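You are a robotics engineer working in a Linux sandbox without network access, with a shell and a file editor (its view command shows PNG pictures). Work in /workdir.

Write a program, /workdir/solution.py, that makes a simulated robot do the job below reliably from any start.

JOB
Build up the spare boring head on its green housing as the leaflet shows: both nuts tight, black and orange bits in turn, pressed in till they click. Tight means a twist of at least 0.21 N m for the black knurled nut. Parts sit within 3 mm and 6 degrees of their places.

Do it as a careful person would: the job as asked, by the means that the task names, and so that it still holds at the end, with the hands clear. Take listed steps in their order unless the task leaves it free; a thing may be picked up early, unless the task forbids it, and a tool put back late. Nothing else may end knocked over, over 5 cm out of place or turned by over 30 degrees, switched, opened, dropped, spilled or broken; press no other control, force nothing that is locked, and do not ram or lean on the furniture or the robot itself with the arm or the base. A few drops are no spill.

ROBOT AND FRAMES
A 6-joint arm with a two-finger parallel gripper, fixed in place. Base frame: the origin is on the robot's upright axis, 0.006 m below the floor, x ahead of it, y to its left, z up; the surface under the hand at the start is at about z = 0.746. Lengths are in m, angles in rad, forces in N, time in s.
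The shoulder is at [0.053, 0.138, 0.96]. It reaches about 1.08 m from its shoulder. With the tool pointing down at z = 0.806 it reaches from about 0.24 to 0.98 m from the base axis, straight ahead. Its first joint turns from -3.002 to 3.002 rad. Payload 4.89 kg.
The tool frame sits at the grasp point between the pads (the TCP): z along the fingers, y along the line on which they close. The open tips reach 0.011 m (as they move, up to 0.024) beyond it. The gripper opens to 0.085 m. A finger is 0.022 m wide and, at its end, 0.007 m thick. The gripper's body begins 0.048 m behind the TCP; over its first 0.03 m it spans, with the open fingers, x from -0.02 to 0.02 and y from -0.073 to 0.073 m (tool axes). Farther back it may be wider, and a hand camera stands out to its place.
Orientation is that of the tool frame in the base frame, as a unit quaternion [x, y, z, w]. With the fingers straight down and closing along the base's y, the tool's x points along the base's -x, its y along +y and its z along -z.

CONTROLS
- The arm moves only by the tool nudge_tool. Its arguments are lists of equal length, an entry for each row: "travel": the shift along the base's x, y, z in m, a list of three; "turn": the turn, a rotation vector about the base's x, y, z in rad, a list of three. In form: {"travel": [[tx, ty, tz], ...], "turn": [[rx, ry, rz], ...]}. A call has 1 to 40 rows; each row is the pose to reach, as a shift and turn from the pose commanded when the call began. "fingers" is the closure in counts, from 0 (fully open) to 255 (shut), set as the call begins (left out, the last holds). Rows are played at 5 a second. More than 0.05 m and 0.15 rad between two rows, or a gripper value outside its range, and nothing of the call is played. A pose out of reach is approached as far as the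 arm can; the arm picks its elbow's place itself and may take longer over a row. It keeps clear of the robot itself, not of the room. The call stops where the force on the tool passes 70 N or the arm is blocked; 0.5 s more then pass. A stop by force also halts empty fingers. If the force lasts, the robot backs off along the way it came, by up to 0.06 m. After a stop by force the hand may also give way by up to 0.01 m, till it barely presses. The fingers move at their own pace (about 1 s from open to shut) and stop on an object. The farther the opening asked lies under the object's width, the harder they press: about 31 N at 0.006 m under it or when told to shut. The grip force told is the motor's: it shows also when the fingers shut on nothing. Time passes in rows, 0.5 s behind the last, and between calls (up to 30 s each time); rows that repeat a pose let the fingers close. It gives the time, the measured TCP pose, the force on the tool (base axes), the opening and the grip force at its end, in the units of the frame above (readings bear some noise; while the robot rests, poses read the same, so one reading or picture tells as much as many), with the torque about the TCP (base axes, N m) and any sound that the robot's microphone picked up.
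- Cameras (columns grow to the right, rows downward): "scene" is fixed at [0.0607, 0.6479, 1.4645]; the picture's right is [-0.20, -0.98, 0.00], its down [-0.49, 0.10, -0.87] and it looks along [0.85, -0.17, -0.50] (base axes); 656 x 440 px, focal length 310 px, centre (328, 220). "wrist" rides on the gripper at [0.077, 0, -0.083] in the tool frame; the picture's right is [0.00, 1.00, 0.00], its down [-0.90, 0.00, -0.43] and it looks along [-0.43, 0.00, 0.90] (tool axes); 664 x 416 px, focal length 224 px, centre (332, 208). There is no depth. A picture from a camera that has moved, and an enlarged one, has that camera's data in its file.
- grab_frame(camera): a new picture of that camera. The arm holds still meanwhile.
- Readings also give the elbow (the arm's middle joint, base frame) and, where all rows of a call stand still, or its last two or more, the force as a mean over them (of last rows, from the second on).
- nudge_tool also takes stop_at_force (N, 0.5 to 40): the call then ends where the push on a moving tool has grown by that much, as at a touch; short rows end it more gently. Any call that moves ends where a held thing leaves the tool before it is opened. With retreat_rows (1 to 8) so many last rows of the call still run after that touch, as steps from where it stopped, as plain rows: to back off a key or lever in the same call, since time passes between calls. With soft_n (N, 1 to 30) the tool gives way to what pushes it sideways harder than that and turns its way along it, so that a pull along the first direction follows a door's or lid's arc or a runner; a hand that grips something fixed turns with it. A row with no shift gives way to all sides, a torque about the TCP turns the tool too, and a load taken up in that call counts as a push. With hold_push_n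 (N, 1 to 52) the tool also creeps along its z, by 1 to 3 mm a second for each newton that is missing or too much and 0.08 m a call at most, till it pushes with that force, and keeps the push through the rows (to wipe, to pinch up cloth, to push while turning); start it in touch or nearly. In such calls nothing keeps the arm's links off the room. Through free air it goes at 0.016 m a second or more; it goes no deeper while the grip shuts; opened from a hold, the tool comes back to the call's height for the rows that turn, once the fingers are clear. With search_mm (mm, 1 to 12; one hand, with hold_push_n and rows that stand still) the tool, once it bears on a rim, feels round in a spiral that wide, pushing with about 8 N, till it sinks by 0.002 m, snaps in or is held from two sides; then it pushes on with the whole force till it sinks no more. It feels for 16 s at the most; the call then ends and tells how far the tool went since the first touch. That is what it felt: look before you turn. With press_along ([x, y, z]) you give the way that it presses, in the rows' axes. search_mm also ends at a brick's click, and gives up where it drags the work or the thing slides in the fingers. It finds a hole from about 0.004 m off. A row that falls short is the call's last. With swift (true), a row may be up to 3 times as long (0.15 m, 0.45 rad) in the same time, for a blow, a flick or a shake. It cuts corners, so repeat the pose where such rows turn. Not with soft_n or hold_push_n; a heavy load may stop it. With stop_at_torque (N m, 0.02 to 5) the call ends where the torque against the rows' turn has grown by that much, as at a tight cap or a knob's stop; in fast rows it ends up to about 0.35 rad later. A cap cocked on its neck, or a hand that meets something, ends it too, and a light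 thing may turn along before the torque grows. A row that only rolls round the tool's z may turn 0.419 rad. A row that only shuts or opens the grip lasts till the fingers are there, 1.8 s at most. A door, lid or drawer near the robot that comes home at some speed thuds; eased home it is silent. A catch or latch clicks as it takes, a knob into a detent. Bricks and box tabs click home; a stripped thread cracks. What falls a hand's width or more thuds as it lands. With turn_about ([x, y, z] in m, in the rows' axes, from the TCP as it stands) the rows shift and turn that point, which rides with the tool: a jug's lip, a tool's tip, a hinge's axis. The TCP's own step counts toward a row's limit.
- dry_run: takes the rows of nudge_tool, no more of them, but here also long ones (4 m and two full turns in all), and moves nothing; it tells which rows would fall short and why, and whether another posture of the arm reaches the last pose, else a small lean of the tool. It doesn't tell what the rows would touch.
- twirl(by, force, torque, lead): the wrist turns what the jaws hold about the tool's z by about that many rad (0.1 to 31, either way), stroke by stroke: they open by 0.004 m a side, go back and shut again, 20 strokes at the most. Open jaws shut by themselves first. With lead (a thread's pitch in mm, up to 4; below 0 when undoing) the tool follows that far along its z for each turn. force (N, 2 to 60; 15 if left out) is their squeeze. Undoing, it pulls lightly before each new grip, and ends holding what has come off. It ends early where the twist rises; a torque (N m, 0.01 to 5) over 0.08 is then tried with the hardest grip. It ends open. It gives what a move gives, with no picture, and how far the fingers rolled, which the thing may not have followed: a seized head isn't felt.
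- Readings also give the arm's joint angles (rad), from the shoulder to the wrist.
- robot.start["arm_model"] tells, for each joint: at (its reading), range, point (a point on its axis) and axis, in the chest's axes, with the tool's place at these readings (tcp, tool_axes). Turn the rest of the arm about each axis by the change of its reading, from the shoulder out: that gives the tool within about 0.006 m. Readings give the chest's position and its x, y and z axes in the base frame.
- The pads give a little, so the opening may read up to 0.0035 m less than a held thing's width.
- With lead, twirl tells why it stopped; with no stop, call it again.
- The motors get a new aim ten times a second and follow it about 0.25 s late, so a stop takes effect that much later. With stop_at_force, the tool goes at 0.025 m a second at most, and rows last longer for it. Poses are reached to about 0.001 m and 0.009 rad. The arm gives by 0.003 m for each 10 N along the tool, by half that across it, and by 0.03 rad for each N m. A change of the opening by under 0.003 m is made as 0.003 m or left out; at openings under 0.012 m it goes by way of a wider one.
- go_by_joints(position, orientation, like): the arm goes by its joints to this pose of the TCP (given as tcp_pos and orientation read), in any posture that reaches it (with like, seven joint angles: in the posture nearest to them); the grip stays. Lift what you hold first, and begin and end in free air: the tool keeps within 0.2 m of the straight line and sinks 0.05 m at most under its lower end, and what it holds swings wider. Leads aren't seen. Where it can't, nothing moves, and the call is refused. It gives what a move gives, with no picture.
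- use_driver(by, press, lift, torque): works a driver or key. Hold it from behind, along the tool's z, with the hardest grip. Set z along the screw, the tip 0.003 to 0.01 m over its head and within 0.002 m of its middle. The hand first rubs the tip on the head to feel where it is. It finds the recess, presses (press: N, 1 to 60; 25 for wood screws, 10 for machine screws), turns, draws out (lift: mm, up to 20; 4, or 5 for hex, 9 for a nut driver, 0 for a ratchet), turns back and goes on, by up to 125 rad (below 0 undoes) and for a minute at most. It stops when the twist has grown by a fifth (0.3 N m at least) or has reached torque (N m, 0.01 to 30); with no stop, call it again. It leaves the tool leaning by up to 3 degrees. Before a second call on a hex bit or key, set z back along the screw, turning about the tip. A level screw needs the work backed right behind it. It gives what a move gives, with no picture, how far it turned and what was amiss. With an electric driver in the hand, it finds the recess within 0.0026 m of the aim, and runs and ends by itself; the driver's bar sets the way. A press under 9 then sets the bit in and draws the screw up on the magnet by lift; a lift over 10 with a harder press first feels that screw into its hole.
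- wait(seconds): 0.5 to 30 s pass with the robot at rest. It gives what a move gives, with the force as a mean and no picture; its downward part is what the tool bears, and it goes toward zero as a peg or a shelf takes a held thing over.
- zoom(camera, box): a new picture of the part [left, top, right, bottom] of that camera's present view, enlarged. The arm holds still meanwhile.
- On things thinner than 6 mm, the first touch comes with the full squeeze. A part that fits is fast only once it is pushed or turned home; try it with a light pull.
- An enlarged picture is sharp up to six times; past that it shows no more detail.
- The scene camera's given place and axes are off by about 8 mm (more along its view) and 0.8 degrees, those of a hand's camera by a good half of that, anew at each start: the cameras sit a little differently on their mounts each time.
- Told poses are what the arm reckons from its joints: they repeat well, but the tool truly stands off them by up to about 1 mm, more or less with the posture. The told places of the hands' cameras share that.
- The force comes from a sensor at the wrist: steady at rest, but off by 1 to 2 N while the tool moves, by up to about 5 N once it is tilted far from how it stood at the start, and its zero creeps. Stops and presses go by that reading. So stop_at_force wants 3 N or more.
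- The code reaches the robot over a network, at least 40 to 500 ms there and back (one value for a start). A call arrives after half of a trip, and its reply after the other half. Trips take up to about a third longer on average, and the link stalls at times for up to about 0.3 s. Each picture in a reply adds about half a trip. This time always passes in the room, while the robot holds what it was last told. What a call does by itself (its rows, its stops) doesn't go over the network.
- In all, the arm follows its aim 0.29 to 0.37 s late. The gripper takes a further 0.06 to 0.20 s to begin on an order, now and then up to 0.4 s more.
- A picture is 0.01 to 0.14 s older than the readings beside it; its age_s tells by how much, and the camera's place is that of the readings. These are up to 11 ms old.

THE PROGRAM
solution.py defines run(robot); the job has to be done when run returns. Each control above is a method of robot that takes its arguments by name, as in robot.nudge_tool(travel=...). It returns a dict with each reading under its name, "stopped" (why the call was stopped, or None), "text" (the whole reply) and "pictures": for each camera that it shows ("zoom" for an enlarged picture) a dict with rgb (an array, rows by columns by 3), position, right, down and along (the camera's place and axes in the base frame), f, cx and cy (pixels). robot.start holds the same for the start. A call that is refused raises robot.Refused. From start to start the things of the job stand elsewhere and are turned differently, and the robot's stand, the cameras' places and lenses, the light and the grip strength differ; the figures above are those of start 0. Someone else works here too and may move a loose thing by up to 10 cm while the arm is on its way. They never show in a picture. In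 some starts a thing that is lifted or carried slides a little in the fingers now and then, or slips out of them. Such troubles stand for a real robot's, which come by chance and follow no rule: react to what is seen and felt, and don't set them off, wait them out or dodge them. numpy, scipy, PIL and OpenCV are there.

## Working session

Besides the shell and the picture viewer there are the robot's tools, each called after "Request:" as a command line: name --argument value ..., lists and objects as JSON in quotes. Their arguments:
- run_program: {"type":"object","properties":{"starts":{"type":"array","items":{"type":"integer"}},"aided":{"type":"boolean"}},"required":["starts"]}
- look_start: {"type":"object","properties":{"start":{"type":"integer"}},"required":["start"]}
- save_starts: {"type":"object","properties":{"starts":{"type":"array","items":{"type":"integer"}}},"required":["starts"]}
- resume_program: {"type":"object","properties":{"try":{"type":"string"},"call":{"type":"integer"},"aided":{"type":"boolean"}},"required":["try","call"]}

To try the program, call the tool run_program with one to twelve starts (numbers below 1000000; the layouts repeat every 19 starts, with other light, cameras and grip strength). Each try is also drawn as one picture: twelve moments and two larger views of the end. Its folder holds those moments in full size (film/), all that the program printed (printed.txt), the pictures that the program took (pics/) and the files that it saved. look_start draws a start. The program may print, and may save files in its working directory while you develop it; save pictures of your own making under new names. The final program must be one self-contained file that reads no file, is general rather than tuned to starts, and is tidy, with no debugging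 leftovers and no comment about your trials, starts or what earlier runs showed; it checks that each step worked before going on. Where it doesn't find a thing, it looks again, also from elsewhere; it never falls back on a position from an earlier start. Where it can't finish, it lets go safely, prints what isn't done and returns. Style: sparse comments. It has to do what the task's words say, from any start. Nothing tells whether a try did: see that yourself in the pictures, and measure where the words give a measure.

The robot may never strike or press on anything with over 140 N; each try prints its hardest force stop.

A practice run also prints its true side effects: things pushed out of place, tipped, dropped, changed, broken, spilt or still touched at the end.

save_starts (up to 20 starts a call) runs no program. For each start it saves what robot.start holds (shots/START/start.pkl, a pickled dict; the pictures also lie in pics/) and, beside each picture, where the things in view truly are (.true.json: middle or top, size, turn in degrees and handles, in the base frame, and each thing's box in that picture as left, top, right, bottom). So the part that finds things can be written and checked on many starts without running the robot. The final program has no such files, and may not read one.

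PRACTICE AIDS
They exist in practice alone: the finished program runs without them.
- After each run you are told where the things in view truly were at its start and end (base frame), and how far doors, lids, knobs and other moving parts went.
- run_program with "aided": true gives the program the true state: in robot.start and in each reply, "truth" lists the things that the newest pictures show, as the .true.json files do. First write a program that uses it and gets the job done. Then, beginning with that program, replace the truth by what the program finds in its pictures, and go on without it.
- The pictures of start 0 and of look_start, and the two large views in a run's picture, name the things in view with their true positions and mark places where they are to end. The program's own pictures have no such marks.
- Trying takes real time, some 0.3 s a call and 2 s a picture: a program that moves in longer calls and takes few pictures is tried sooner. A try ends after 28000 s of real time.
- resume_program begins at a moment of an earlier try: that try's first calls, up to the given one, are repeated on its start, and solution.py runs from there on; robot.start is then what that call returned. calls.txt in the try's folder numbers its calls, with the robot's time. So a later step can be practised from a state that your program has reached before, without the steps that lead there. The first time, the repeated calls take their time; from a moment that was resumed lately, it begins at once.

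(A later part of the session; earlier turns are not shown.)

```bash
cd /workdir && cat dev/ends.py && python3 dev/ends.py 034
```

```text
import sys,glob,cv2,numpy as np
ims=[]
for d in sorted(sum((glob.glob('/workdir/runs/%s_*'%r) for r in sys.argv[1:]),[])):
    f=max(glob.glob(d+'/pics/*_zoom.png'),key=lambda f:int(f.split('/')[-1].split('_')[0]))
    im=cv2.resize(cv2.imread(f),(400,250),interpolation=cv2.INTER_AREA); cv2.putText(im,d.split('start')[1],(3,16),0,.6,(0,255,255),2); ims.append(im)
ims+=[0*ims[0]]*(-len(ims)%3)
cv2.imwrite('/workdir/a.png',np.vstack([np.hstack(ims[k:k+3]) for k in range(0,len(ims),3)]))
```

View /workdir/a.png

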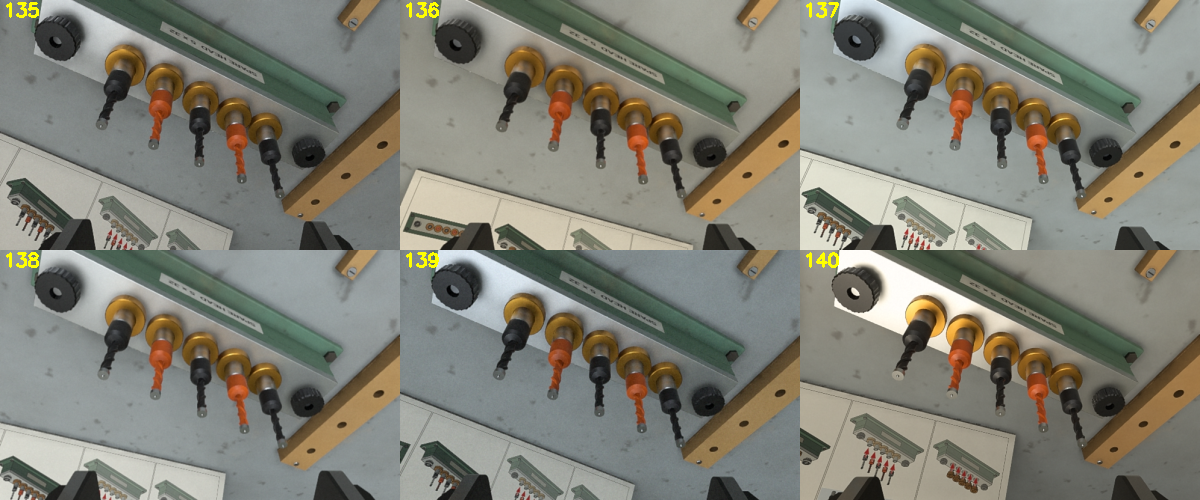

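Request:
run_program --starts '[141,142,143,144,145,146]'

```text
start 141: the program ran to its end; ended at 1293 s after 765 calls; force stops 0; side effects: none; picture: runs/035_start141/film.png
truly, at the start (base frame, m): geared spindle middle [0.653, 0.57, 0.784], turned -72.0 degrees; geared spindle middle [0.483, 0.354, 0.784], turned -31.0 degrees; geared spindle middle [0.595, 0.499, 0.784], turned -92.0 degrees; geared spindle middle [0.574, 0.158, 0.784], turned -73.0 degrees; geared spindle middle [0.655, 0.463, 0.784], turned 167.0 degrees; head cover middle [0.512, 0.184, 0.77], turned -95.0 degrees; bronze bush middle [0.443, -0.046, 0.759], turned 95.0 degrees; bronze bush middle [0.565, 0.023, 0.759], turned 67.0 degrees; bronze bush middle [0.773, 0.001, 0.759], turned 79.0 degrees; bronze bush middle [0.725, -0.164, 0.759], turned 130.0 degrees; bronze bush middle [0.441, 0.112, 0.759], turned 122.0 degrees; black knurled nut middle [0.716, 0.133, 0.758], turned 58.0 degrees; black knurled nut middle [0.746, 0.254, 0.758], turned 170.0 degrees; black boring bit middle [0.507, -0.027, 0.791], turned -95.0 degrees; orange boring bit middle [0.651, -0.04, 0.791], turned -95.0 degrees; black boring bit middle [0.555, -0.031, 0.791], turned -95.0 degrees
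truly, at the end (base frame, m): geared spindle middle [0.647, 0.236, 0.804], turned -102.0 degrees; geared spindle middle [0.639, 0.14, 0.804], turned -100.0 degrees; geared spindle middle [0.642, 0.172, 0.804], turned -122.0 degrees; geared spindle middle [0.636, 0.108, 0.804], turned -78.0 degrees; geared spindle middle [0.644, 0.204, 0.804], turned 147.0 degrees; head cover middle [0.642, 0.172, 0.806], turned -95.0 degrees; bronze bush middle [0.647, 0.236, 0.811], turned 145.0 degrees; bronze bush middle [0.635, 0.108, 0.811], turned 126.0 degrees; bronze bush middle [0.639, 0.14, 0.811], turned 133.0 degrees; bronze bush middle [0.642, 0.172, 0.811], turned -155.0 degrees; bronze bush middle [0.645, 0.204, 0.811], turned -158.0 degrees; black knurled nut middle [0.632, 0.06, 0.82], turned 26.0 degrees; black knurled nut middle [0.652, 0.284, 0.82], turned 168.0 degrees; black boring bit middle [0.647, 0.236, 0.858], turned -61.0 degrees; orange boring bit middle [0.644, 0.204, 0.858], turned -54.0 degrees; black boring bit middle [0.642, 0.172, 0.858], turned -65.0 degrees
The boring head is built up.

start 142: the program ran to its end; ended at 1459 s after 830 calls; force stops 0; side effects: none; picture: runs/035_start142/film.png
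truly, at the start (base frame, m): geared spindle middle [0.616, 0.254, 0.771], turned 64.0 degrees; geared spindle middle [0.406, 0.633, 0.771], turned 110.0 degrees; geared spindle middle [0.668, 0.534, 0.755], turned -78.0 degrees; geared spindle middle [0.559, 0.424, 0.771], turned -53.0 degrees; geared spindle middle [0.369, 0.571, 0.771], turned 121.0 degrees; head cover middle [0.38, 0.267, 0.757], turned -83.0 degrees; bronze bush middle [0.622, 0.132, 0.746], turned -144.0 degrees; bronze bush middle [0.363, 0.08, 0.746], turned -112.0 degrees; bronze bush middle [0.37, -0.028, 0.746], turned 60.0 degrees; bronze bush middle [0.77, 0.025, 0.746], turned 86.0 degrees; bronze bush middle [0.456, 0.253, 0.746], turned -83.0 degrees; black knurled nut middle [0.601, 0.628, 0.745], turned 72.0 degrees; black knurled nut middle [0.308, 0.523, 0.745], turned 75.0 degrees; black boring bit middle [0.418, 0.06, 0.778], turned -83.0 degrees; orange boring bit middle [0.561, 0.077, 0.778], turned -83.0 degrees; black boring bit middle [0.466, 0.066, 0.778], turned -83.0 degrees
truly, at the end (base frame, m): geared spindle middle [0.517, 0.218, 0.791], turned 53.0 degrees; geared spindle middle [0.506, 0.313, 0.791], turned 75.0 degrees; geared spindle middle [0.502, 0.345, 0.791], turned -110.0 degrees; geared spindle middle [0.51, 0.282, 0.791], turned -62.0 degrees; geared spindle middle [0.513, 0.25, 0.791], turned 76.0 degrees; head cover middle [0.51, 0.282, 0.793], turned -83.0 degrees; bronze bush middle [0.51, 0.282, 0.798], turned -119.0 degrees; bronze bush middle [0.506, 0.314, 0.798], turned -57.0 degrees; bronze bush middle [0.503, 0.345, 0.798], turned 119.0 degrees; bronze bush middle [0.514, 0.25, 0.798], turned 164.0 degrees; bronze bush middle [0.517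, 0.219, 0.798], turned -113.0 degrees; black knurled nut middle [0.522, 0.171, 0.807], turned 30.0 degrees; black knurled nut middle [0.497, 0.393, 0.807], turned 46.0 degrees; black boring bit middle [0.502, 0.345, 0.845], turned -53.0 degrees; orange boring bit middle [0.506, 0.313, 0.845], turned -24.0 degrees; black boring bit middle [0.51, 0.282, 0.845], turned -38.0 degrees
The boring head is built up.

start 143: the program ran to its end; ended at 1157 s after 772 calls; force stops 0; side effects: none; picture: runs/035_start143/film.png
truly, at the start (base frame, m): geared spindle middle [0.519, 0.313, 0.779], turned 131.0 degrees; geared spindle middle [0.769, 0.34, 0.779], turned 79.0 degrees; geared spindle middle [0.836, 0.556, 0.779], turned -148.0 degrees; geared spindle middle [0.758, 0.216, 0.779], turned -15.0 degrees; geared spindle middle [0.835, 0.339, 0.779], turned 117.0 degrees; head cover middle [0.581, 0.262, 0.765], turned -90.0 degrees; bronze bush middle [0.679, -0.092, 0.753], turned -2.0 degrees; bronze bush middle [0.518, -0.069, 0.753], turned 47.0 degrees; bronze bush middle [0.658, 0.0, 0.753], turned -64.0 degrees; bronze bush middle [0.861, 0.103, 0.753], turned -40.0 degrees; bronze bush middle [0.861, 0.044, 0.753], turned 68.0 degrees; black knurled nut middle [0.612, 0.54, 0.752], turned -101.0 degrees; black knurled nut middle [0.65, 0.329, 0.752], turned 161.0 degrees; black boring bit middle [0.594, 0.052, 0.786], turned -90.0 degrees; orange boring bit middle [0.738, 0.051, 0.786], turned -90.0 degrees; black boring bit middle [0.642, 0.052, 0.786], turned -90.0 degrees
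truly, at the end (base frame, m): geared spindle middle [0.711, 0.197, 0.799], turned 116.0 degrees; geared spindle middle [0.711, 0.325, 0.799], turned 77.0 degrees; geared spindle middle [0.712, 0.293, 0.799], turned -128.0 degrees; geared spindle middle [0.711, 0.229, 0.799], turned 44.0 degrees; geared spindle middle [0.711, 0.261, 0.799], turned 106.0 degrees; head cover middle [0.712, 0.261, 0.801], turned -90.0 degrees; bronze bush middle [0.711, 0.261, 0.805], turned 63.0 degrees; bronze bush middle [0.712, 0.325, 0.805], turned 153.0 degrees; bronze bush middle [0.712, 0.293, 0.805], turned -39.0 degrees; bronze bush middle [0.711, 0.197, 0.805], turned -26.0 degrees; bronze bush middle [0.711, 0.229, 0.805], turned 128.0 degrees; black knurled nut middle [0.711, 0.149, 0.814], turned -142.0 degrees; black knurled nut middle [0.712, 0.373, 0.814], turned 153.0 degrees; black boring bit middle [0.711, 0.325, 0.853], turned -72.0 degrees; orange boring bit middle [0.712, 0.293, 0.853], turned -41.0 degrees; black boring bit middle [0.711, 0.261, 0.853], turned -71.0 degrees
The boring head is built up.

start 144: the program ran to its end; ended at 1452 s after 835 calls; force stops 0; side effects: none; picture: runs/035_start144/film.png
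truly, at the start (base frame, m): geared spindle middle [0.604, 0.335, 0.777], turned -28.0 degrees; geared spindle middle [0.588, 0.159, 0.777], turned 22.0 degrees; geared spindle middle [0.471, 0.633, 0.777], turned -159.0 degrees; geared spindle middle [0.521, 0.546, 0.777], turned -166.0 degrees; geared spindle middle [0.798, 0.171, 0.777], turned -162.0 degrees; head cover middle [0.521, 0.258, 0.763], turned -90.0 degrees; bronze bush middle [0.651, -0.035, 0.751], turned -68.0 degrees; bronze bush middle [0.588, 0.244, 0.751], turned -164.0 degrees; bronze bush middle [0.911, 0.002, 0.751], turned 19.0 degrees; bronze bush middle [0.806, 0.076, 0.751], turned -116.0 degrees; bronze bush middle [0.536, -0.008, 0.751], turned -66.0 degrees; black knurled nut middle [0.815, 0.57, 0.751], turned -2.0 degrees; black knurled nut middle [0.726, 0.629, 0.751], turned 154.0 degrees; black boring bit middle [0.535, 0.048, 0.784], turned -90.0 degrees; orange boring bit middle [0.679, 0.048, 0.784], turned -90.0 degrees; black boring bit middle [0.583, 0.048, 0.784], turned -90.0 degrees
truly, at the end (base frame, m): geared spindle middle [0.65, 0.322, 0.797], turned -82.0 degrees; geared spindle middle [0.65, 0.194, 0.797], turned 27.0 degrees; geared spindle middle [0.65, 0.258, 0.797], turned 161.0 degrees; geared spindle middle [0.651, 0.226, 0.797], turned 113.0 degrees; geared spindle middle [0.65, 0.29, 0.797], turned -127.0 degrees; head cover middle [0.651, 0.258, 0.799], turned -90.0 degrees; bronze bush middle [0.651, 0.258, 0.804], turned 27.0 degrees; bronze bush middle [0.651, 0.29, 0.804], turned -46.0 degrees; bronze bush middle [0.651, 0.194, 0.804], turned 41.0 degrees; bronze bush middle [0.651, 0.226, 0.804], turned -52.0 degrees; bronze bush middle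 [0.65, 0.322, 0.804], turned 29.0 degrees; black knurled nut middle [0.651, 0.146, 0.813], turned -61.0 degrees; black knurled nut middle [0.65, 0.37, 0.813], turned 142.0 degrees; black boring bit middle [0.65, 0.322, 0.851], turned -56.0 degrees; orange boring bit middle [0.65, 0.29, 0.851], turned -48.0 degrees; black boring bit middle [0.651, 0.258, 0.851], turned -71.0 degrees
The boring head is built up.

start 145: the program ran to its end; ended at 1442 s after 814 calls; force stops 0; side effects: none; picture: runs/035_start145/film.png
truly, at the start (base frame, m): geared spindle middle [0.174, 0.621, 0.767], turned 153.0 degrees; geared spindle middle [0.087, 0.304, 0.767], turned -157.0 degrees; geared spindle middle [0.439, 0.482, 0.767], turned 120.0 degrees; geared spindle middle [0.156, 0.25, 0.767], turned -119.0 degrees; geared spindle middle [0.548, 0.58, 0.767], turned 170.0 degrees; head cover middle [0.467, 0.304, 0.753], turned 3.0 degrees; bronze bush middle [0.685, 0.608, 0.741], turned 121.0 degrees; bronze bush middle [0.664, 0.261, 0.741], turned -11.0 degrees; bronze bush middle [0.561, 0.239, 0.741], turned -170.0 degrees; bronze bush middle [0.801, 0.552, 0.741], turned -111.0 degrees; bronze bush middle [0.55, 0.525, 0.741], turned -39.0 degrees; black knurled nut middle [0.117, 0.533, 0.741], turned 62.0 degrees; black knurled nut middle [0.436, 0.543, 0.741], turned -10.0 degrees; black boring bit middle [0.676, 0.33, 0.774], turned 3.0 degrees; orange boring bit middle [0.668, 0.473, 0.774], turned 3.0 degrees; black boring bit middle [0.674, 0.378, 0.774], turned 3.0 degrees
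truly, at the end (base frame, m): geared spindle middle [0.46, 0.434, 0.787], turned 119.0 degrees; geared spindle middle [0.492, 0.436, 0.787], turned 129.0 degrees; geared spindle middle [0.396, 0.431, 0.787], turned 70.0 degrees; geared spindle middle [0.524, 0.438, 0.787], turned -139.0 degrees; geared spindle middle [0.428, 0.432, 0.787], turned 165.0 degrees; head cover middle [0.46, 0.434, 0.789], turned 3.0 degrees; bronze bush middle [0.492, 0.436, 0.794], turned 113.0 degrees; bronze bush middle [0.428, 0.432, 0.794], turned -50.0 degrees; bronze bush middle [0.396, 0.431, 0.794], turned -119.0 degrees; bronze bush middle [0.524, 0.438, 0.794], turned -115.0 degrees; bronze bush middle [0.46, 0.434, 0.794], turned -30.0 degrees; black knurled nut middle [0.348, 0.428, 0.803], turned 13.0 degrees; black knurled nut middle [0.572, 0.44, 0.803], turned -37.0 degrees; black boring bit middle [0.396, 0.431, 0.841], turned 14.0 degrees; orange boring bit middle [0.428, 0.432, 0.841], turned -75.0 degrees; black boring bit middle [0.46, 0.434, 0.841], turned -8.0 degrees
Trying again: the nut isn't properly in the fingers.
The boring head is built up.

start 146: the program ran to its end; ended at 1338 s after 742 calls; force stops 0; side effects: none; picture: runs/035_start146/film.png
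truly, at the start (base frame, m): geared spindle middle [0.48, 0.552, 0.781], turned -33.0 degrees; geared spindle middle [0.366, 0.338, 0.781], turned -102.0 degrees; geared spindle middle [0.55, 0.572, 0.781], turned -103.0 degrees; geared spindle middle [0.444, 0.631, 0.781], turned -177.0 degrees; geared spindle middle [0.633, 0.572, 0.781], turned -28.0 degrees; head cover middle [0.433, 0.255, 0.767], turned -92.0 degrees; bronze bush middle [0.646, 0.17, 0.756], turned -80.0 degrees; bronze bush middle [0.708, -0.04, 0.756], turned 71.0 degrees; bronze bush middle [0.661, 0.093, 0.756], turned -108.0 degrees; bronze bush middle [0.658, 0.232, 0.756], turned 38.0 degrees; bronze bush middle [0.426, -0.03, 0.756], turned -93.0 degrees; black knurled nut middle [0.386, 0.452, 0.755], turned -158.0 degrees; black knurled nut middle [0.698, 0.339, 0.755], turned 104.0 degrees; black boring bit middle [0.441, 0.045, 0.788], turned -92.0 degrees; orange boring bit middle [0.585, 0.041, 0.788], turned -92.0 degrees; black boring bit middle [0.489, 0.043, 0.788], turned -92.0 degrees
truly, at the end (base frame, m): geared spindle middle [0.562, 0.22, 0.801], turned -113.0 degrees; geared spindle middle [0.561, 0.188, 0.801], turned -128.0 degrees; geared spindle middle [0.564, 0.284, 0.801], turned -131.0 degrees; geared spindle middle [0.563, 0.252, 0.801], turned 141.0 degrees; geared spindle middle [0.565, 0.315, 0.801], turned -47.0 degrees; head cover middle [0.563, 0.252, 0.803], turned -92.0 degrees; bronze bush middle [0.563, 0.252, 0.808], turned -31.0 degrees; bronze bush middle [0.561, 0.188, 0.808], turned 145.0 degrees; bronze bush middle [0.564, 0.284, 0.808], turned -43.0 degrees; bronze bush middle [0.562, 0.22, 0.808], turned 37.0 degrees; bronze bush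 middle [0.565, 0.316, 0.808], turned -22.0 degrees; black knurled nut middle [0.567, 0.363, 0.817], turned -167.0 degrees; black knurled nut middle [0.56, 0.139, 0.817], turned 79.0 degrees; black boring bit middle [0.565, 0.315, 0.855], turned -62.0 degrees; orange boring bit middle [0.564, 0.284, 0.855], turned -32.0 degrees; black boring bit middle [0.563, 0.252, 0.855], turned -61.0 degrees
The boring head is built up.
```

```bash
cd /workdir && python3 dev/ends.py 035; ls runs/035_start141; head -5 runs/035_start141/calls.txt | cut -c1-300; for d in runs/034_* runs/035_*; do echo $d $(wc -l < $d/calls.txt) $(grep -ci -E "left the|slip|thud" $d/calls.txt); done; ls dev
```

```text
calls.txt
film
film.png
pics
printed.txt
solution.py
1 0.1 s grab_frame
2 2.8 s nudge_tool
3 3.0 s grab_frame
4 4.2 s nudge_tool
5 4.4 s zoom
runs/034_start135 798 0
runs/034_start136 755 0
runs/034_start137 763 0
runs/034_start138 889 0
runs/034_start139 754 0
runs/034_start140 749 0
runs/035_start141 765 0
runs/035_start142 830 0
runs/035_start143 772 0
runs/035_start144 835 0
runs/035_start145 814 0
runs/035_start146 742 0
ba0.npz
ba0.py
base0.py
body.npy
body.pkl
build.py
cases_013_014.pkl
data.py
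drop.py
drop2.py
drop3.py
ed.py
ends.py
exp1.py
exp2.py
exp3.py
exp4.py
exp5.py
final_a.py
final_b.py
flips.pkl
geo1.py
geo2.py
geo3.py
geo4.py
geo5.py
hunts.pkl
lg.sh
rec.py
replay.py
sol.py
t1.py
t10.py
t11.py
t12.py
t13.py
t14.py
t15.py
t16.py
t17.py
t18.py
t19.py
t2.py
t20.py
t21.py
t22.py
t23.py
t24.py
t25.py
t26.py
t27.py
t28.py
t3.py
t30.py
t31.py
t32.py
t33.py
t34.py
t4.py
t40.py
t41.py
t42.py
t43.py
t44.py
t45.py
t46.py
t47.py
t5.py
t6.py
t7.py
t8.py
t9.py
t_fix.py
trace.py
vis0.py
worlds.pkl
```

View /workdir/a.png

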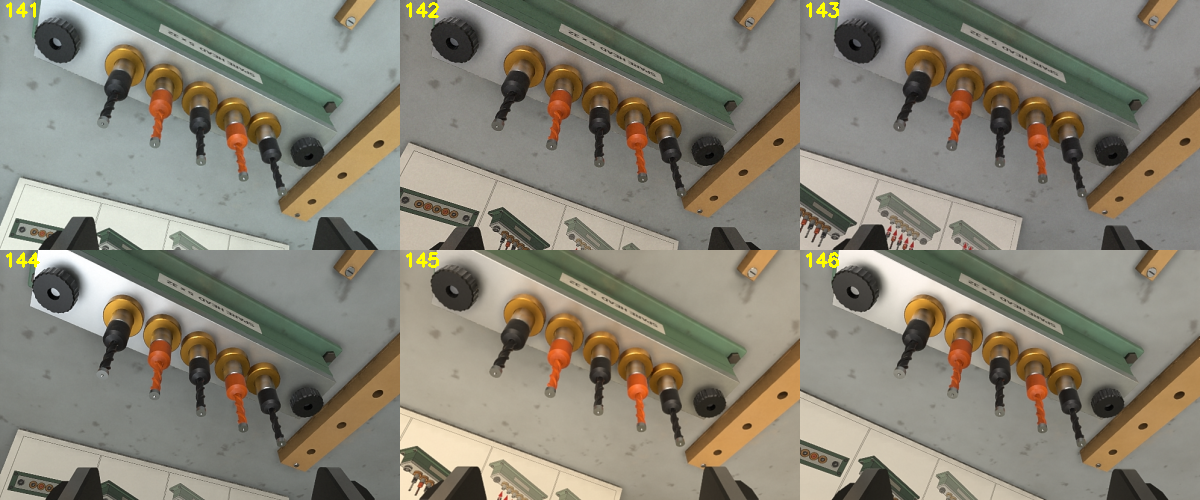

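Request:
run_program --starts '[147,148,149,150,151,152,153]'

```text
start 147: the program ran to its end; ended at 1399 s after 752 calls; force stops 0; side effects: none; picture: runs/036_start147/film.png
truly, at the start (base frame, m): geared spindle middle [0.469, 0.403, 0.767], turned -58.0 degrees; geared spindle middle [0.426, 0.672, 0.767], turned 110.0 degrees; geared spindle middle [0.681, 0.282, 0.767], turned 73.0 degrees; geared spindle middle [0.606, 0.264, 0.767], turned 45.0 degrees; geared spindle middle [0.575, 0.475, 0.767], turned 178.0 degrees; head cover middle [0.415, 0.296, 0.753], turned -83.0 degrees; bronze bush middle [0.64, 0.01, 0.741], turned -90.0 degrees; bronze bush middle [0.725, 0.043, 0.741], turned -176.0 degrees; bronze bush middle [0.399, 0.115, 0.741], turned 162.0 degrees; bronze bush middle [0.578, 0.148, 0.741], turned -172.0 degrees; bronze bush middle [0.712, 0.192, 0.741], turned -178.0 degrees; black knurled nut middle [0.651, 0.469, 0.74], turned 49.0 degrees; black knurled nut middle [0.428, 0.599, 0.74], turned -102.0 degrees; black boring bit middle [0.454, 0.089, 0.774], turned -83.0 degrees; orange boring bit middle [0.597, 0.106, 0.774], turned -83.0 degrees; black boring bit middle [0.501, 0.095, 0.774], turned -83.0 degrees
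truly, at the end (base frame, m): geared spindle middle [0.552, 0.248, 0.787], turned -74.0 degrees; geared spindle middle [0.536, 0.375, 0.787], turned 80.0 degrees; geared spindle middle [0.544, 0.311, 0.787], turned 73.0 degrees; geared spindle middle [0.547, 0.28, 0.787], turned -5.0 degrees; geared spindle middle [0.54, 0.343, 0.787], turned 168.0 degrees; head cover middle [0.543, 0.312, 0.789], turned -83.0 degrees; bronze bush middle [0.536, 0.375, 0.793], turned -40.0 degrees; bronze bush middle [0.54, 0.343, 0.793], turned -114.0 degrees; bronze bush middle [0.548, 0.28, 0.793], turned -129.0 degrees; bronze bush middle [0.551, 0.248, 0.793], turned -108.0 degrees; bronze bush middle [0.544, 0.311, 0.793], turned -113.0 degrees; black knurled nut middle [0.557, 0.2, 0.802], turned 6.0 degrees; black knurled nut middle [0.53, 0.423, 0.802], turned -125.0 degrees; black boring bit middle [0.536, 0.375, 0.841], turned -53.0 degrees; orange boring bit middle [0.54, 0.343, 0.841], turned -23.0 degrees; black boring bit middle [0.544, 0.311, 0.841], turned -53.0 degrees
The boring head is built up.

start 148: the program ran to its end; ended at 1543 s after 839 calls; force stops 0; side effects: none; picture: runs/036_start148/film.png
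truly, at the start (base frame, m): geared spindle middle [0.538, 0.657, 0.784], turned 178.0 degrees; geared spindle middle [0.665, 0.535, 0.772], turned -147.0 degrees; geared spindle middle [0.827, 0.404, 0.784], turned 172.0 degrees; geared spindle middle [0.783, 0.298, 0.784], turned -164.0 degrees; geared spindle middle [0.778, 0.457, 0.784], turned -174.0 degrees; head cover middle [0.564, 0.364, 0.77], turned -86.0 degrees; bronze bush middle [0.708, 0.056, 0.758], turned -15.0 degrees; bronze bush middle [0.548, 0.036, 0.758], turned 151.0 degrees; bronze bush middle [0.851, 0.24, 0.758], turned 141.0 degrees; bronze bush middle [0.633, 0.352, 0.758], turned -148.0 degrees; bronze bush middle [0.786, 0.243, 0.758], turned 51.0 degrees; black knurled nut middle [0.57, 0.74, 0.758], turned 122.0 degrees; black knurled nut middle [0.834, 0.485, 0.758], turned -156.0 degrees; black boring bit middle [0.593, 0.156, 0.791], turned -86.0 degrees; orange boring bit middle [0.737, 0.166, 0.791], turned -86.0 degrees; black boring bit middle [0.641, 0.159, 0.791], turned -86.0 degrees
truly, at the end (base frame, m): geared spindle middle [0.696, 0.342, 0.804], turned 153.0 degrees; geared spindle middle [0.688, 0.438, 0.804], turned -115.0 degrees; geared spindle middle [0.691, 0.406, 0.804], turned 176.0 degrees; geared spindle middle [0.698, 0.31, 0.804], turned -160.0 degrees; geared spindle middle [0.693, 0.374, 0.804], turned -130.0 degrees; head cover middle [0.693, 0.374, 0.806], turned -86.0 degrees; bronze bush middle [0.691, 0.406, 0.811], turned 45.0 degrees; bronze bush middle [0.688, 0.438, 0.811], turned -114.0 degrees; bronze bush middle [0.698, 0.31, 0.811], turned 150.0 degrees; bronze bush middle [0.693, 0.374, 0.811], turned -29.0 degrees; bronze bush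 middle [0.696, 0.342, 0.811], turned 156.0 degrees; black knurled nut middle [0.685, 0.485, 0.82], turned 93.0 degrees; black knurled nut middle [0.702, 0.262, 0.82], turned -178.0 degrees; black boring bit middle [0.688, 0.438, 0.858], turned -68.0 degrees; orange boring bit middle [0.691, 0.406, 0.858], turned -40.0 degrees; black boring bit middle [0.693, 0.374, 0.858], turned -67.0 degrees
Trying again: the spindle isn't properly in the fingers.
The boring head is built up.

start 149: the program ran to its end; ended at 1434 s after 761 calls; force stops 0; side effects: none; picture: runs/036_start149/film.png
truly, at the start (base frame, m): geared spindle middle [0.394, 0.236, 0.768], turned 147.0 degrees; geared spindle middle [0.773, 0.44, 0.768], turned -20.0 degrees; geared spindle middle [0.725, 0.216, 0.768], turned -121.0 degrees; geared spindle middle [0.765, 0.368, 0.768], turned 123.0 degrees; geared spindle middle [0.687, 0.312, 0.768], turned -4.0 degrees; head cover middle [0.461, 0.219, 0.754], turned -92.0 degrees; bronze bush middle [0.684, -0.084, 0.743], turned 18.0 degrees; bronze bush middle [0.391, 0.086, 0.743], turned -136.0 degrees; bronze bush middle [0.508, 0.055, 0.743], turned -105.0 degrees; bronze bush middle [0.403, -0.015, 0.743], turned 36.0 degrees; bronze bush middle [0.517, -0.106, 0.743], turned -96.0 degrees; black knurled nut middle [0.601, 0.555, 0.742], turned 71.0 degrees; black knurled nut middle [0.578, 0.491, 0.742], turned 131.0 degrees; black boring bit middle [0.467, 0.009, 0.775], turned -92.0 degrees; orange boring bit middle [0.61, 0.003, 0.775], turned -92.0 degrees; black boring bit middle [0.515, 0.007, 0.775], turned -92.0 degrees
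truly, at the end (base frame, m): geared spindle middle [0.589, 0.15, 0.788], turned 132.0 degrees; geared spindle middle [0.594, 0.278, 0.788], turned -30.0 degrees; geared spindle middle [0.59, 0.182, 0.788], turned -174.0 degrees; geared spindle middle [0.593, 0.246, 0.788], turned 112.0 degrees; geared spindle middle [0.592, 0.214, 0.788], turned -13.0 degrees; head cover middle [0.592, 0.214, 0.79], turned -92.0 degrees; bronze bush middle [0.589, 0.15, 0.795], turned 54.0 degrees; bronze bush middle [0.594, 0.278, 0.795], turned -62.0 degrees; bronze bush middle [0.591, 0.214, 0.795], turned -50.0 degrees; bronze bush middle [0.593, 0.246, 0.795], turned 135.0 degrees; bronze bush middle [0.59, 0.182, 0.795], turned -71.0 degrees; black knurled nut middle [0.587, 0.102, 0.804], turned 4.0 degrees; black knurled nut middle [0.596, 0.326, 0.804], turned 107.0 degrees; black boring bit middle [0.594, 0.278, 0.842], turned -63.0 degrees; orange boring bit middle [0.593, 0.246, 0.842], turned -32.0 degrees; black boring bit middle [0.592, 0.214, 0.842], turned -62.0 degrees
The boring head is built up.

start 150: the program ran to its end; ended at 1393 s after 875 calls; force stops 0; side effects: none; picture: runs/036_start150/film.png
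truly, at the start (base frame, m): geared spindle middle [0.542, 0.714, 0.766], turned 109.0 degrees; geared spindle middle [0.415, 0.455, 0.766], turned 121.0 degrees; geared spindle middle [0.645, 0.465, 0.766], turned -50.0 degrees; geared spindle middle [0.502, 0.604, 0.766], turned 45.0 degrees; geared spindle middle [0.621, 0.635, 0.766], turned 62.0 degrees; head cover middle [0.482, 0.306, 0.752], turned -90.0 degrees; bronze bush middle [0.663, 0.022, 0.74], turned 162.0 degrees; bronze bush middle [0.68, 0.246, 0.74], turned -161.0 degrees; bronze bush middle [0.712, 0.149, 0.74], turned -47.0 degrees; bronze bush middle [0.662, -0.042, 0.74], turned 41.0 degrees; bronze bush middle [0.737, 0.357, 0.74], turned -142.0 degrees; black knurled nut middle [0.545, 0.462, 0.739], turned -40.0 degrees; black knurled nut middle [0.756, 0.582, 0.739], turned 43.0 degrees; black boring bit middle [0.495, 0.096, 0.773], turned -90.0 degrees; orange boring bit middle [0.639, 0.096, 0.773], turned -90.0 degrees; black boring bit middle [0.543, 0.096, 0.773], turned -90.0 degrees
truly, at the end (base frame, m): geared spindle middle [0.612, 0.369, 0.786], turned 109.0 degrees; geared spindle middle [0.611, 0.242, 0.786], turned 96.0 degrees; geared spindle middle [0.611, 0.274, 0.786], turned -20.0 degrees; geared spindle middle [0.611, 0.306, 0.786], turned 14.0 degrees; geared spindle middle [0.612, 0.338, 0.786], turned 7.0 degrees; head cover middle [0.612, 0.306, 0.788], turned -90.0 degrees; bronze bush middle [0.612, 0.337, 0.792], turned -158.0 degrees; bronze bush middle [0.612, 0.242, 0.792], turned -56.0 degrees; bronze bush middle [0.612, 0.305, 0.792], turned -26.0 degrees; bronze bush middle [0.612, 0.37, 0.792], turned 135.0 degrees; bronze bush middle [0.611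, 0.274, 0.792], turned -141.0 degrees; black knurled nut middle [0.611, 0.194, 0.801], turned -84.0 degrees; black knurled nut middle [0.612, 0.418, 0.801], turned 20.0 degrees; black boring bit middle [0.612, 0.37, 0.84], turned -71.0 degrees; orange boring bit middle [0.612, 0.338, 0.84], turned -30.0 degrees; black boring bit middle [0.612, 0.306, 0.84], turned -71.0 degrees
Trying again: the spindle isn't properly in the fingers.
The boring head is built up.

start 151: the program ran to its end; ended at 1453 s after 768 calls; force stops 0; side effects: none; picture: runs/036_start151/film.png
truly, at the start (base frame, m): geared spindle middle [0.516, 0.6, 0.785], turned -144.0 degrees; geared spindle middle [0.348, 0.203, 0.785], turned -59.0 degrees; geared spindle middle [0.64, 0.54, 0.785], turned 117.0 degrees; geared spindle middle [0.474, 0.133, 0.785], turned -125.0 degrees; geared spindle middle [0.629, 0.357, 0.785], turned -105.0 degrees; head cover middle [0.411, 0.224, 0.771], turned -90.0 degrees; bronze bush middle [0.643, 0.157, 0.759], turned 105.0 degrees; bronze bush middle [0.764, -0.049, 0.759], turned 71.0 degrees; bronze bush middle [0.605, -0.08, 0.759], turned 128.0 degrees; bronze bush middle [0.416, -0.049, 0.759], turned -177.0 degrees; bronze bush middle [0.686, 0.02, 0.759], turned 77.0 degrees; black knurled nut middle [0.551, 0.534, 0.758], turned -100.0 degrees; black knurled nut middle [0.458, 0.536, 0.758], turned 33.0 degrees; black boring bit middle [0.424, 0.014, 0.792], turned -90.0 degrees; orange boring bit middle [0.568, 0.014, 0.792], turned -90.0 degrees; black boring bit middle [0.472, 0.014, 0.792], turned -90.0 degrees
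truly, at the end (base frame, m): geared spindle middle [0.541, 0.256, 0.805], turned -173.0 degrees; geared spindle middle [0.54, 0.16, 0.805], turned -65.0 degrees; geared spindle middle [0.541, 0.288, 0.805], turned 97.0 degrees; geared spindle middle [0.541, 0.192, 0.805], turned -170.0 degrees; geared spindle middle [0.541, 0.224, 0.805], turned -114.0 degrees; head cover middle [0.541, 0.224, 0.807], turned -90.0 degrees; bronze bush middle [0.541, 0.256, 0.812], turned 130.0 degrees; bronze bush middle [0.541, 0.16, 0.812], turned 141.0 degrees; bronze bush middle [0.541, 0.288, 0.812], turned -138.0 degrees; bronze bush middle [0.541, 0.224, 0.812], turned -132.0 degrees; bronze bush middle [0.541, 0.193, 0.812], turned 139.0 degrees; black knurled nut middle [0.541, 0.112, 0.82], turned -153.0 degrees; black knurled nut middle [0.541, 0.336, 0.82], turned 10.0 degrees; black boring bit middle [0.541, 0.288, 0.859], turned -60.0 degrees; orange boring bit middle [0.541, 0.256, 0.859], turned -30.0 degrees; black boring bit middle [0.541, 0.224, 0.859], turned -60.0 degrees
The boring head is built up.

start 152: the program ran to its end; ended at 1260 s after 762 calls; force stops 0; side effects: none; picture: runs/036_start152/film.png
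truly, at the start (base frame, m): geared spindle middle [0.768, 0.612, 0.768], turned -112.0 degrees; geared spindle middle [0.777, 0.353, 0.768], turned -75.0 degrees; geared spindle middle [0.627, 0.448, 0.768], turned -87.0 degrees; geared spindle middle [0.782, 0.689, 0.768], turned -92.0 degrees; geared spindle middle [0.684, 0.579, 0.768], turned 43.0 degrees; head cover middle [0.543, 0.33, 0.754], turned -92.0 degrees; bronze bush middle [0.819, 0.07, 0.742], turned 64.0 degrees; bronze bush middle [0.478, 0.298, 0.742], turned -97.0 degrees; bronze bush middle [0.65, 0.027, 0.742], turned 51.0 degrees; bronze bush middle [0.605, 0.26, 0.742], turned 92.0 degrees; bronze bush middle [0.769, 0.179, 0.742], turned -158.0 degrees; black knurled nut middle [0.583, 0.717, 0.742], turned 152.0 degrees; black knurled nut middle [0.781, 0.472, 0.742], turned -73.0 degrees; black boring bit middle [0.549, 0.12, 0.775], turned -92.0 degrees; orange boring bit middle [0.693, 0.114, 0.775], turned -92.0 degrees; black boring bit middle [0.597, 0.118, 0.775], turned -92.0 degrees
truly, at the end (base frame, m): geared spindle middle [0.674, 0.357, 0.788], turned -177.0 degrees; geared spindle middle [0.672, 0.293, 0.788], turned -130.0 degrees; geared spindle middle [0.671, 0.261, 0.788], turned -102.0 degrees; geared spindle middle [0.676, 0.389, 0.788], turned -47.0 degrees; geared spindle middle [0.673, 0.325, 0.788], turned 22.0 degrees; head cover middle [0.673, 0.326, 0.79], turned -92.0 degrees; bronze bush middle [0.67, 0.261, 0.795], turned 124.0 degrees; bronze bush middle [0.676, 0.389, 0.795], turned -36.0 degrees; bronze bush middle [0.674, 0.357, 0.795], turned 140.0 degrees; bronze bush middle [0.673, 0.325, 0.795], turned 155.0 degrees; bronze bush middle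 [0.672, 0.293, 0.795], turned -141.0 degrees; black knurled nut middle [0.669, 0.213, 0.804], turned 88.0 degrees; black knurled nut middle [0.677, 0.437, 0.804], turned -74.0 degrees; black boring bit middle [0.676, 0.389, 0.842], turned -77.0 degrees; orange boring bit middle [0.674, 0.357, 0.842], turned -42.0 degrees; black boring bit middle [0.673, 0.325, 0.842], turned -73.0 degrees
The boring head is built up.

start 153: the program ran to its end; ended at 1227 s after 797 calls; force stops 0; side effects: none; picture: runs/036_start153/film.png
truly, at the start (base frame, m): geared spindle middle [0.621, 0.449, 0.774], turned -81.0 degrees; geared spindle middle [0.813, 0.541, 0.774], turned 16.0 degrees; geared spindle middle [0.647, 0.723, 0.774], turned -128.0 degrees; geared spindle middle [0.723, 0.757, 0.774], turned 130.0 degrees; geared spindle middle [0.538, 0.758, 0.774], turned 74.0 degrees; head cover middle [0.566, 0.429, 0.76], turned -86.0 degrees; bronze bush middle [0.817, 0.307, 0.748], turned -153.0 degrees; bronze bush middle [0.647, 0.39, 0.748], turned -166.0 degrees; bronze bush middle [0.651, 0.307, 0.748], turned 50.0 degrees; bronze bush middle [0.792, 0.133, 0.748], turned 171.0 degrees; bronze bush middle [0.777, 0.373, 0.748], turned -79.0 degrees; black knurled nut middle [0.491, 0.586, 0.747], turned -175.0 degrees; black knurled nut middle [0.817, 0.437, 0.747], turned -167.0 degrees; black boring bit middle [0.596, 0.221, 0.781], turned -86.0 degrees; orange boring bit middle [0.74, 0.232, 0.781], turned -86.0 degrees; black boring bit middle [0.644, 0.224, 0.781], turned -86.0 degrees
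truly, at the end (base frame, m): geared spindle middle [0.701, 0.375, 0.794], turned -83.0 degrees; geared spindle middle [0.696, 0.439, 0.794], turned 71.0 degrees; geared spindle middle [0.694, 0.471, 0.794], turned -103.0 degrees; geared spindle middle [0.691, 0.503, 0.794], turned 150.0 degrees; geared spindle middle [0.698, 0.407, 0.794], turned -6.0 degrees; head cover middle [0.696, 0.439, 0.796], turned -86.0 degrees; bronze bush middle [0.696, 0.439, 0.801], turned -62.0 degrees; bronze bush middle [0.698, 0.407, 0.801], turned 120.0 degrees; bronze bush middle [0.701, 0.375, 0.801], turned -148.0 degrees; bronze bush middle [0.691, 0.503, 0.801], turned -137.0 degrees; bronze bush middle [0.694, 0.471, 0.801], turned -22.0 degrees; black knurled nut middle [0.687, 0.551, 0.809], turned 174.0 degrees; black knurled nut middle [0.704, 0.327, 0.809], turned -168.0 degrees; black boring bit middle [0.691, 0.503, 0.848], turned -70.0 degrees; orange boring bit middle [0.694, 0.471, 0.848], turned -38.0 degrees; black boring bit middle [0.696, 0.439, 0.848], turned -67.0 degrees
Trying again: the bush isn't properly in the fingers.
The boring head is built up.
```

```bash
cd /workdir && grep -n "properly in the fingers\|Trying again\|raise Retry\|raise Slip\|raise " solution.py | cut -c1-170
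```

```text
1025:            raise Mishap(f"the {self.shape.name} isn't properly in the fingers")
1119:            raise Mishap("the arm was stopped on its way")
1292:            raise GiveUp(f"there is no place to set the {shape.name} down")
1327:            raise GiveUp("the green housing wasn't found")
1357:            raise GiveUp("the housing's bores couldn't be measured")
1415:            raise Mishap(f"the {part.shape.name} is no longer where it was")
1463:                raise GiveUp("the housing can't be seen")
1525:                print(f"Trying again: {mishap}.")
1527:        raise GiveUp("too many attempts went wrong")
1565:                raise Mishap(f"the {seat.shape.name} didn't go in")
1577:            raise Mishap(f"the {seat.shape.name} doesn't sit right")
1592:        raise Mishap(f"the {seat.shape.name} couldn't be gripped in a useful way")
1605:            raise GiveUp(f"one {seat.shape.name} is missing")
1634:        raise Mishap(f"the hand can't get at the {part.shape.name}")
1666:        raise GiveUp(f"the hand can't get at the {seat.shape.name}")
1683:        raise Mishap("the nut didn't come tight")
1692:            raise Mishap("the fingers missed the nut")
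1730:            raise Mishap("the bit didn't click in")
```

```bash
cd /workdir && python3 dev/ends.py 036 && sed -n 995,1035p solution.py && sed -n 1500,1750p solution.py
```

```text
        self.first_down = -arm.measured.R[2]
        self.marks, self.edges = self.find_marks()

    def find_marks(self):
        view, pose = self.view(), self.pose
        edges = view.edges(1.4)
        rows, columns = np.nonzero((np.linalg.norm(edges, axis=2) * view.free > 0.6)[::2, ::2])
        rays = view.rays(2.0 * np.c_[columns, rows]) @ pose.R
        points = pose.local(view.eye) + 0 * rays
        for _ in range(25):
            gaps = self.shape.distance(points) - 0.0007
            points += rays * gaps[:, None]
        hits = np.flatnonzero(gaps < 0.0002)
        hits = hits[::1 + len(hits) // 1000]
        return points[hits], edges[2 * rows[hits], 2 * columns[hits]]

    @property
    def pose(self):
        return self.arm.measured @ self.grip

    @property
    def lean(self):
        return np.pi - self.grip.tilt

    def view(self):
        return self.arm.close_up(self.arm.measured.apply(self.target), min(self.shape.size + 0.014, 0.075))

    def check(self):
        self.arm.play([self.arm.pose] * 2)
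        if not max(self.width - 0.0045, 0.002) < self.arm.width < self.width + 0.0025:
            raise Mishap(f"the {self.shape.name} isn't properly in the fingers")

    def catch(self):
        """Finds a part anew that has slid along its axis, so that the pads hold another of its sections."""
        shifts = np.arange(0, 0.7 * self.shape.height, 0.0005)[:, None] * -self.pose.R[:, 2]
        shift = shifts[match(self.shape, self.pose, [self.view()], shifts=shifts).argmax()]
        self.grip, self.width = self.arm.measured.inverse() @ self.pose.shifted(shift), self.arm.width
        self.marks, self.edges = self.find_marks()

    def likeness(self):
        """How well the marks match a new picture if the part has sunk and swung between the pads: (score, grip)."""
    def build(self):
        self.eyes.locate_fixture()
        self.eyes.calibrate()
        views = self.eyes.survey(SURVEY)
        self.world.find_leaflet(views)
        self.eyes.search(views)
        for seats in self.steps:
            self.fill(seats)

    def fill(self, seats):
        upset = False
        for _ in range(20):
            try:
                if upset:
                    self.recover(seats)
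                upset = False
                for seat in seats:
                    if not self.supply(seat):
                        self.review(seats)
                        self.seek(seat)
                    if not seat.done:
                        self.install(seat)
                if self.review(seats):
                    return
            except Mishap as mishap:
                print(f"Trying again: {mishap}.")
                upset = True
        raise GiveUp("too many attempts went wrong")

    def recover(self, seats):
        place = self.arm.pose.p
        self.let_go()
        if any(flat_distance(place, seat.foot) < 0.08 for seat in seats):
            self.review(seats)
        if any(map(self.eyes.missing, STOCK)):
            self.eyes.search_near(place)

    def let_go(self):
        """Empties the hand without dropping anything, and lifts it clear."""
        arm, hand = self.arm, self.hand
        if hand.load and arm.width > 0.003:
            if abs(arm.width - hand.load.width + 0.001) > 0.003:
                hand.load.catch()
            hand.park()
        arm.set_fingers(min(max(arm.width, 0.02) + 0.008, FULLY_OPEN))
        hand.load = None
        hand.rise(0.1)

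    def review(self, seats):
        """Looks whether the parts sit in their seats; True if all are done."""
        for seat, pose in zip(seats, self.eyes.heights(seats)):
            if seat.part in self.world.parts:
                self.world.parts.remove(seat.part)
            seat.part = Part(seat.shape, pose, fitted=True) if pose and self.eyes.missing(seat.shape) else None
            if seat.part:
                self.world.parts.append(seat.part)
            seat.done = seat.is_filled() and (seat.done or seat.shape in (SPINDLE, COVER, BUSH))
        return all(seat.done for seat in seats)

    def install(self, seat):
        hand = self.hand
        self.arm.heard.clear()
        if seat.shape in (SPINDLE, COVER) or not seat.part:
            self.fetch(seat)
            if not hand.insert(seat.foot[2], seat.shape.loose):
                raise Mishap(f"the {seat.shape.name} didn't go in")
        if seat.shape is NUT:
            self.tighten(seat)
        elif seat.shape in BITS:
            self.press_home(seat)
        elif hand.load:
            self.leave(seat)
        else:
            self.ease_home(seat)
        seat.part.pose, seat.done = Pose(seat.foot), True
        hand.rise(seat.foot[2] + seat.shape.height + 0.01)
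        if hand.groped and not self.review([seat]):
            raise Mishap(f"the {seat.shape.name} doesn't sit right")

    def leave(self, seat):
        seat.part = self.hand.release()
        seat.part.fitted = True

    def fetch(self, seat):
        """Brings a part to its seat, setting it down and taking it anew until the grip suits."""
        part, seat.part = max(self.supply(seat), key=self.ease), None
        for _ in range(7):
            self.pick(part)
            place = Pose(seat.foot + UP * seat.short)
            if self.hand.load.lean < seat.shape.lean + 0.03 and self.hand.bring([place], seat.entry - seat.short):
                return
            part = self.hand.park()
        raise Mishap(f"the {seat.shape.name} couldn't be gripped in a useful way")

    def supply(self, seat):
        """The known parts that could fill the seat."""
        if seat.part:
            return [seat.part]
        return [part for part in self.world.parts if part.shape is seat.shape and not part.fitted]

    def seek(self, seat):
        for offset in ((0, 0), (0.05, 0.04), (-0.06, -0.04)):
            if not self.supply(seat):
                self.eyes.search(self.eyes.survey(np.add(SURVEY, offset)))
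        if not self.supply(seat):
            raise GiveUp(f"one {seat.shape.name} is missing")

    def ease(self, part):
        """How readily a part can be taken; below zero if not at all. What lies on the housing comes first."""
        for grasp, opening in self.hand.grasps(part):
            room = min(self.hand.clearance([grasp], opening, [part]) / MM, 9)
            on_housing = box_distance(part.middle[:2], *BLOCKS[0, :, :2]) < 0
            return room + part.pose.tilt + 20 * on_housing + 1 - flat_distance(part.middle, self.arm.shoulder)
        return -1

    def pick(self, part, may_clear=True):
        if part.guessed and not part.stands:
            self.eyes.refind(part)
        unmoved = False
        for _ in range(5):
            if part.stands:
                part.square_up()
            grasp, before = self.approach(part, self.hand.grasps(part)), part.pose
            if not grasp and not (may_clear and self.make_room(part)):
                break
            seen = grasp and (self.eyes.confirm(part) or unmoved and before)
            if not seen:
                self.eyes.refind(part)
                unmoved = np.linalg.norm(part.pose.p - before.p) < 0.003
                continue
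            part.pose = seen
            if np.linalg.norm(seen.p - before.p) < 0.0025:
                return self.hand.take(part, seen @ before.inverse() @ grasp)
        self.world.parts.remove(part)
        raise Mishap(f"the hand can't get at the {part.shape.name}")

    def approach(self, part, grasps):
        """Brings the open fingers over the part; gives the grasp that lies below them, or None."""
        floor = max(part.pose.apply(part.shape.cloud)[:, 2].max() + 0.02, TRAVEL_FLOOR)
        for grasp, self.hand.opening in islice(grasps, 20):
            self.arm.set_fingers(self.hand.opening)
            if self.hand.travel(self.hand.raised(grasp, floor), grasp):
                return grasp
        return None

    def make_room(self, part):
        """Moves a neighbour of a hemmed-in part away; False if there is none to move."""
        gaps = [(other.shape.distance(other.pose.local(part.pose.apply(part.shape.cloud))).min(), other)
                for other in self.world.parts if other is not part and not other.fitted and other.shape is not COVER]
        for gap, other in sorted(gaps, key=first):
            if gap < 0.05 and self.ease(other) > 0:
                self.hand.crowded.append(part.middle)
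                self.pick(other, may_clear=False)
                self.hand.park()
                return True
        return False

    def straddle(self, seat, tips, opening, askew=0.0):
        """Brings the empty fingers down either side of a part that stands in its seat."""
        arm, hand = self.arm, self.hand
        place = at_height(seat.foot, tips + tip_length(opening))
        poses = Poses.of(Pose(place, tool(yaw + askew)) for yaw in (0, np.pi))
        arm.set_fingers(opening)
        for goal, _ in hand.ranked(np.zeros(2), poses, seat.shape.width, without=[seat.part]):
            if hand.travel(goal.shifted(UP * 0.045)):
                return hand.follow(arm.path(arm.pose, goal, 0.01), stop_at_force=8)
        raise GiveUp(f"the hand can't get at the {seat.shape.name}")

    def tighten(self, seat):
        arm, hand = self.arm, self.hand
        tips = seat.foot[2] + 0.01
        if hand.load:
            seat.part, hand.load = Part(NUT, hand.load.pose, fitted=True), None
            self.world.parts.append(seat.part)
        else:
            self.straddle(seat, tips, 0.04)
        for turn in (6, 20, 20, 20, 20, 20):
            arm.take(arm.robot.twirl(by=turn, lead=1.5, torque=NUT_TWIST), adopt=True)
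            stopped = arm.reply["stopped"]
            arm.set_fingers(0.041)
            arm.go(Pose(at_height(seat.foot, tips + tip_length(NUT.width)), tool(lean_and_yaw(arm.pose.R)[1])))
            if stopped and self.bears_twist():
                return
        raise Mishap("the nut didn't come tight")

    def bears_twist(self):
        """Grips the nut hard and turns it little by little; True once the wrist feels the twist that makes it tight."""
        arm = self.arm
        arm.turn(max(arm.posture(arm.pose)[1] - 2, 0), hold=2)
        zero = arm.twist
        arm.set_fingers(0)
        if abs(arm.width - NUT.width) > 0.004:
            raise Mishap("the fingers missed the nut")
        for _ in range(25):
            lacking = NUT_TWIST - (arm.twist - zero)
            if lacking < 0.02:
                break
            arm.turn(-0.002 - 0.022 * lacking)
        arm.set_fingers(0.038)
        return lacking < 0.05

    def ease_home(self, seat):
        """A bush that binds in the cover is lifted, turned a little, put in again and pressed down by its flange."""
        arm, level = self.arm, seat.foot[2]
        height = max(seat.part.pose.p[2] - level, 0)
        self.straddle(seat, level + height + 0.0115, 0.038, askew=-0.39)
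        arm.set_fingers(0)
        arm.shift(UP * max(0.012 - height, 0.002))
        arm.turn(0.78)
        arm.shift(UP * (level + 0.008 + tip_length(BUSH.width) - arm.pose.p[2]), step=0.003, stop_at_force=10)
        arm.set_fingers(0.037)
        self.hand.rise(level + 0.034)
        arm.set_fingers(0.021)
        arm.shift(UP * (level + 0.012 + tip_length(0.021) - arm.pose.p[2]), step=0.003, stop_at_force=20)
        seat.slack = min(seat.slack + 0.0005, Seat.slack)

    def press_home(self, seat):
        """Presses a bit in till it clicks: by its collar first, then with the fingertips on its shoulder."""
        arm, hand = self.arm, self.hand
        if hand.load:
            hand.lower(seat.foot[2], force=18)
            self.leave(seat)
        for force in (30, 40, 50):
            if any(sound in heard for heard in arm.heard for sound in ("snap", "click")):
                return
            self.straddle(seat, seat.foot[2] + 0.046, 0.02)
            arm.set_fingers(0)
            arm.play([arm.pose] * 12, hold_push_n=force)
            arm.set_fingers(0.02)
        if arm.measured.p[2] - tip_length(0.006) > seat.foot[2] + 0.038:
            raise Mishap("the bit didn't click in")

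    def withdraw(self):
        self.let_go()
        self.hand.rise(0.18)
        self.hand.travel(Pose(np.array([0, -0.1, 0.28]), tool(np.pi / 2)))


def run(robot):
    job = Job(robot)
    try:
        job.build()
    except Exception as reason:
        print(f"Stopping: {reason}.")
    try:
        job.withdraw()
    except Exception as reason:
        print(f"The hand couldn't be cleared: {reason}.")
    left = Counter(seat.shape.name for seats in job.steps for seat in seats if not seat.done)
    print("Not fitted: " + ", ".join(f"{count} x {name}" for name, count in left.items()) if left
          else "The boring head is built up.")
```

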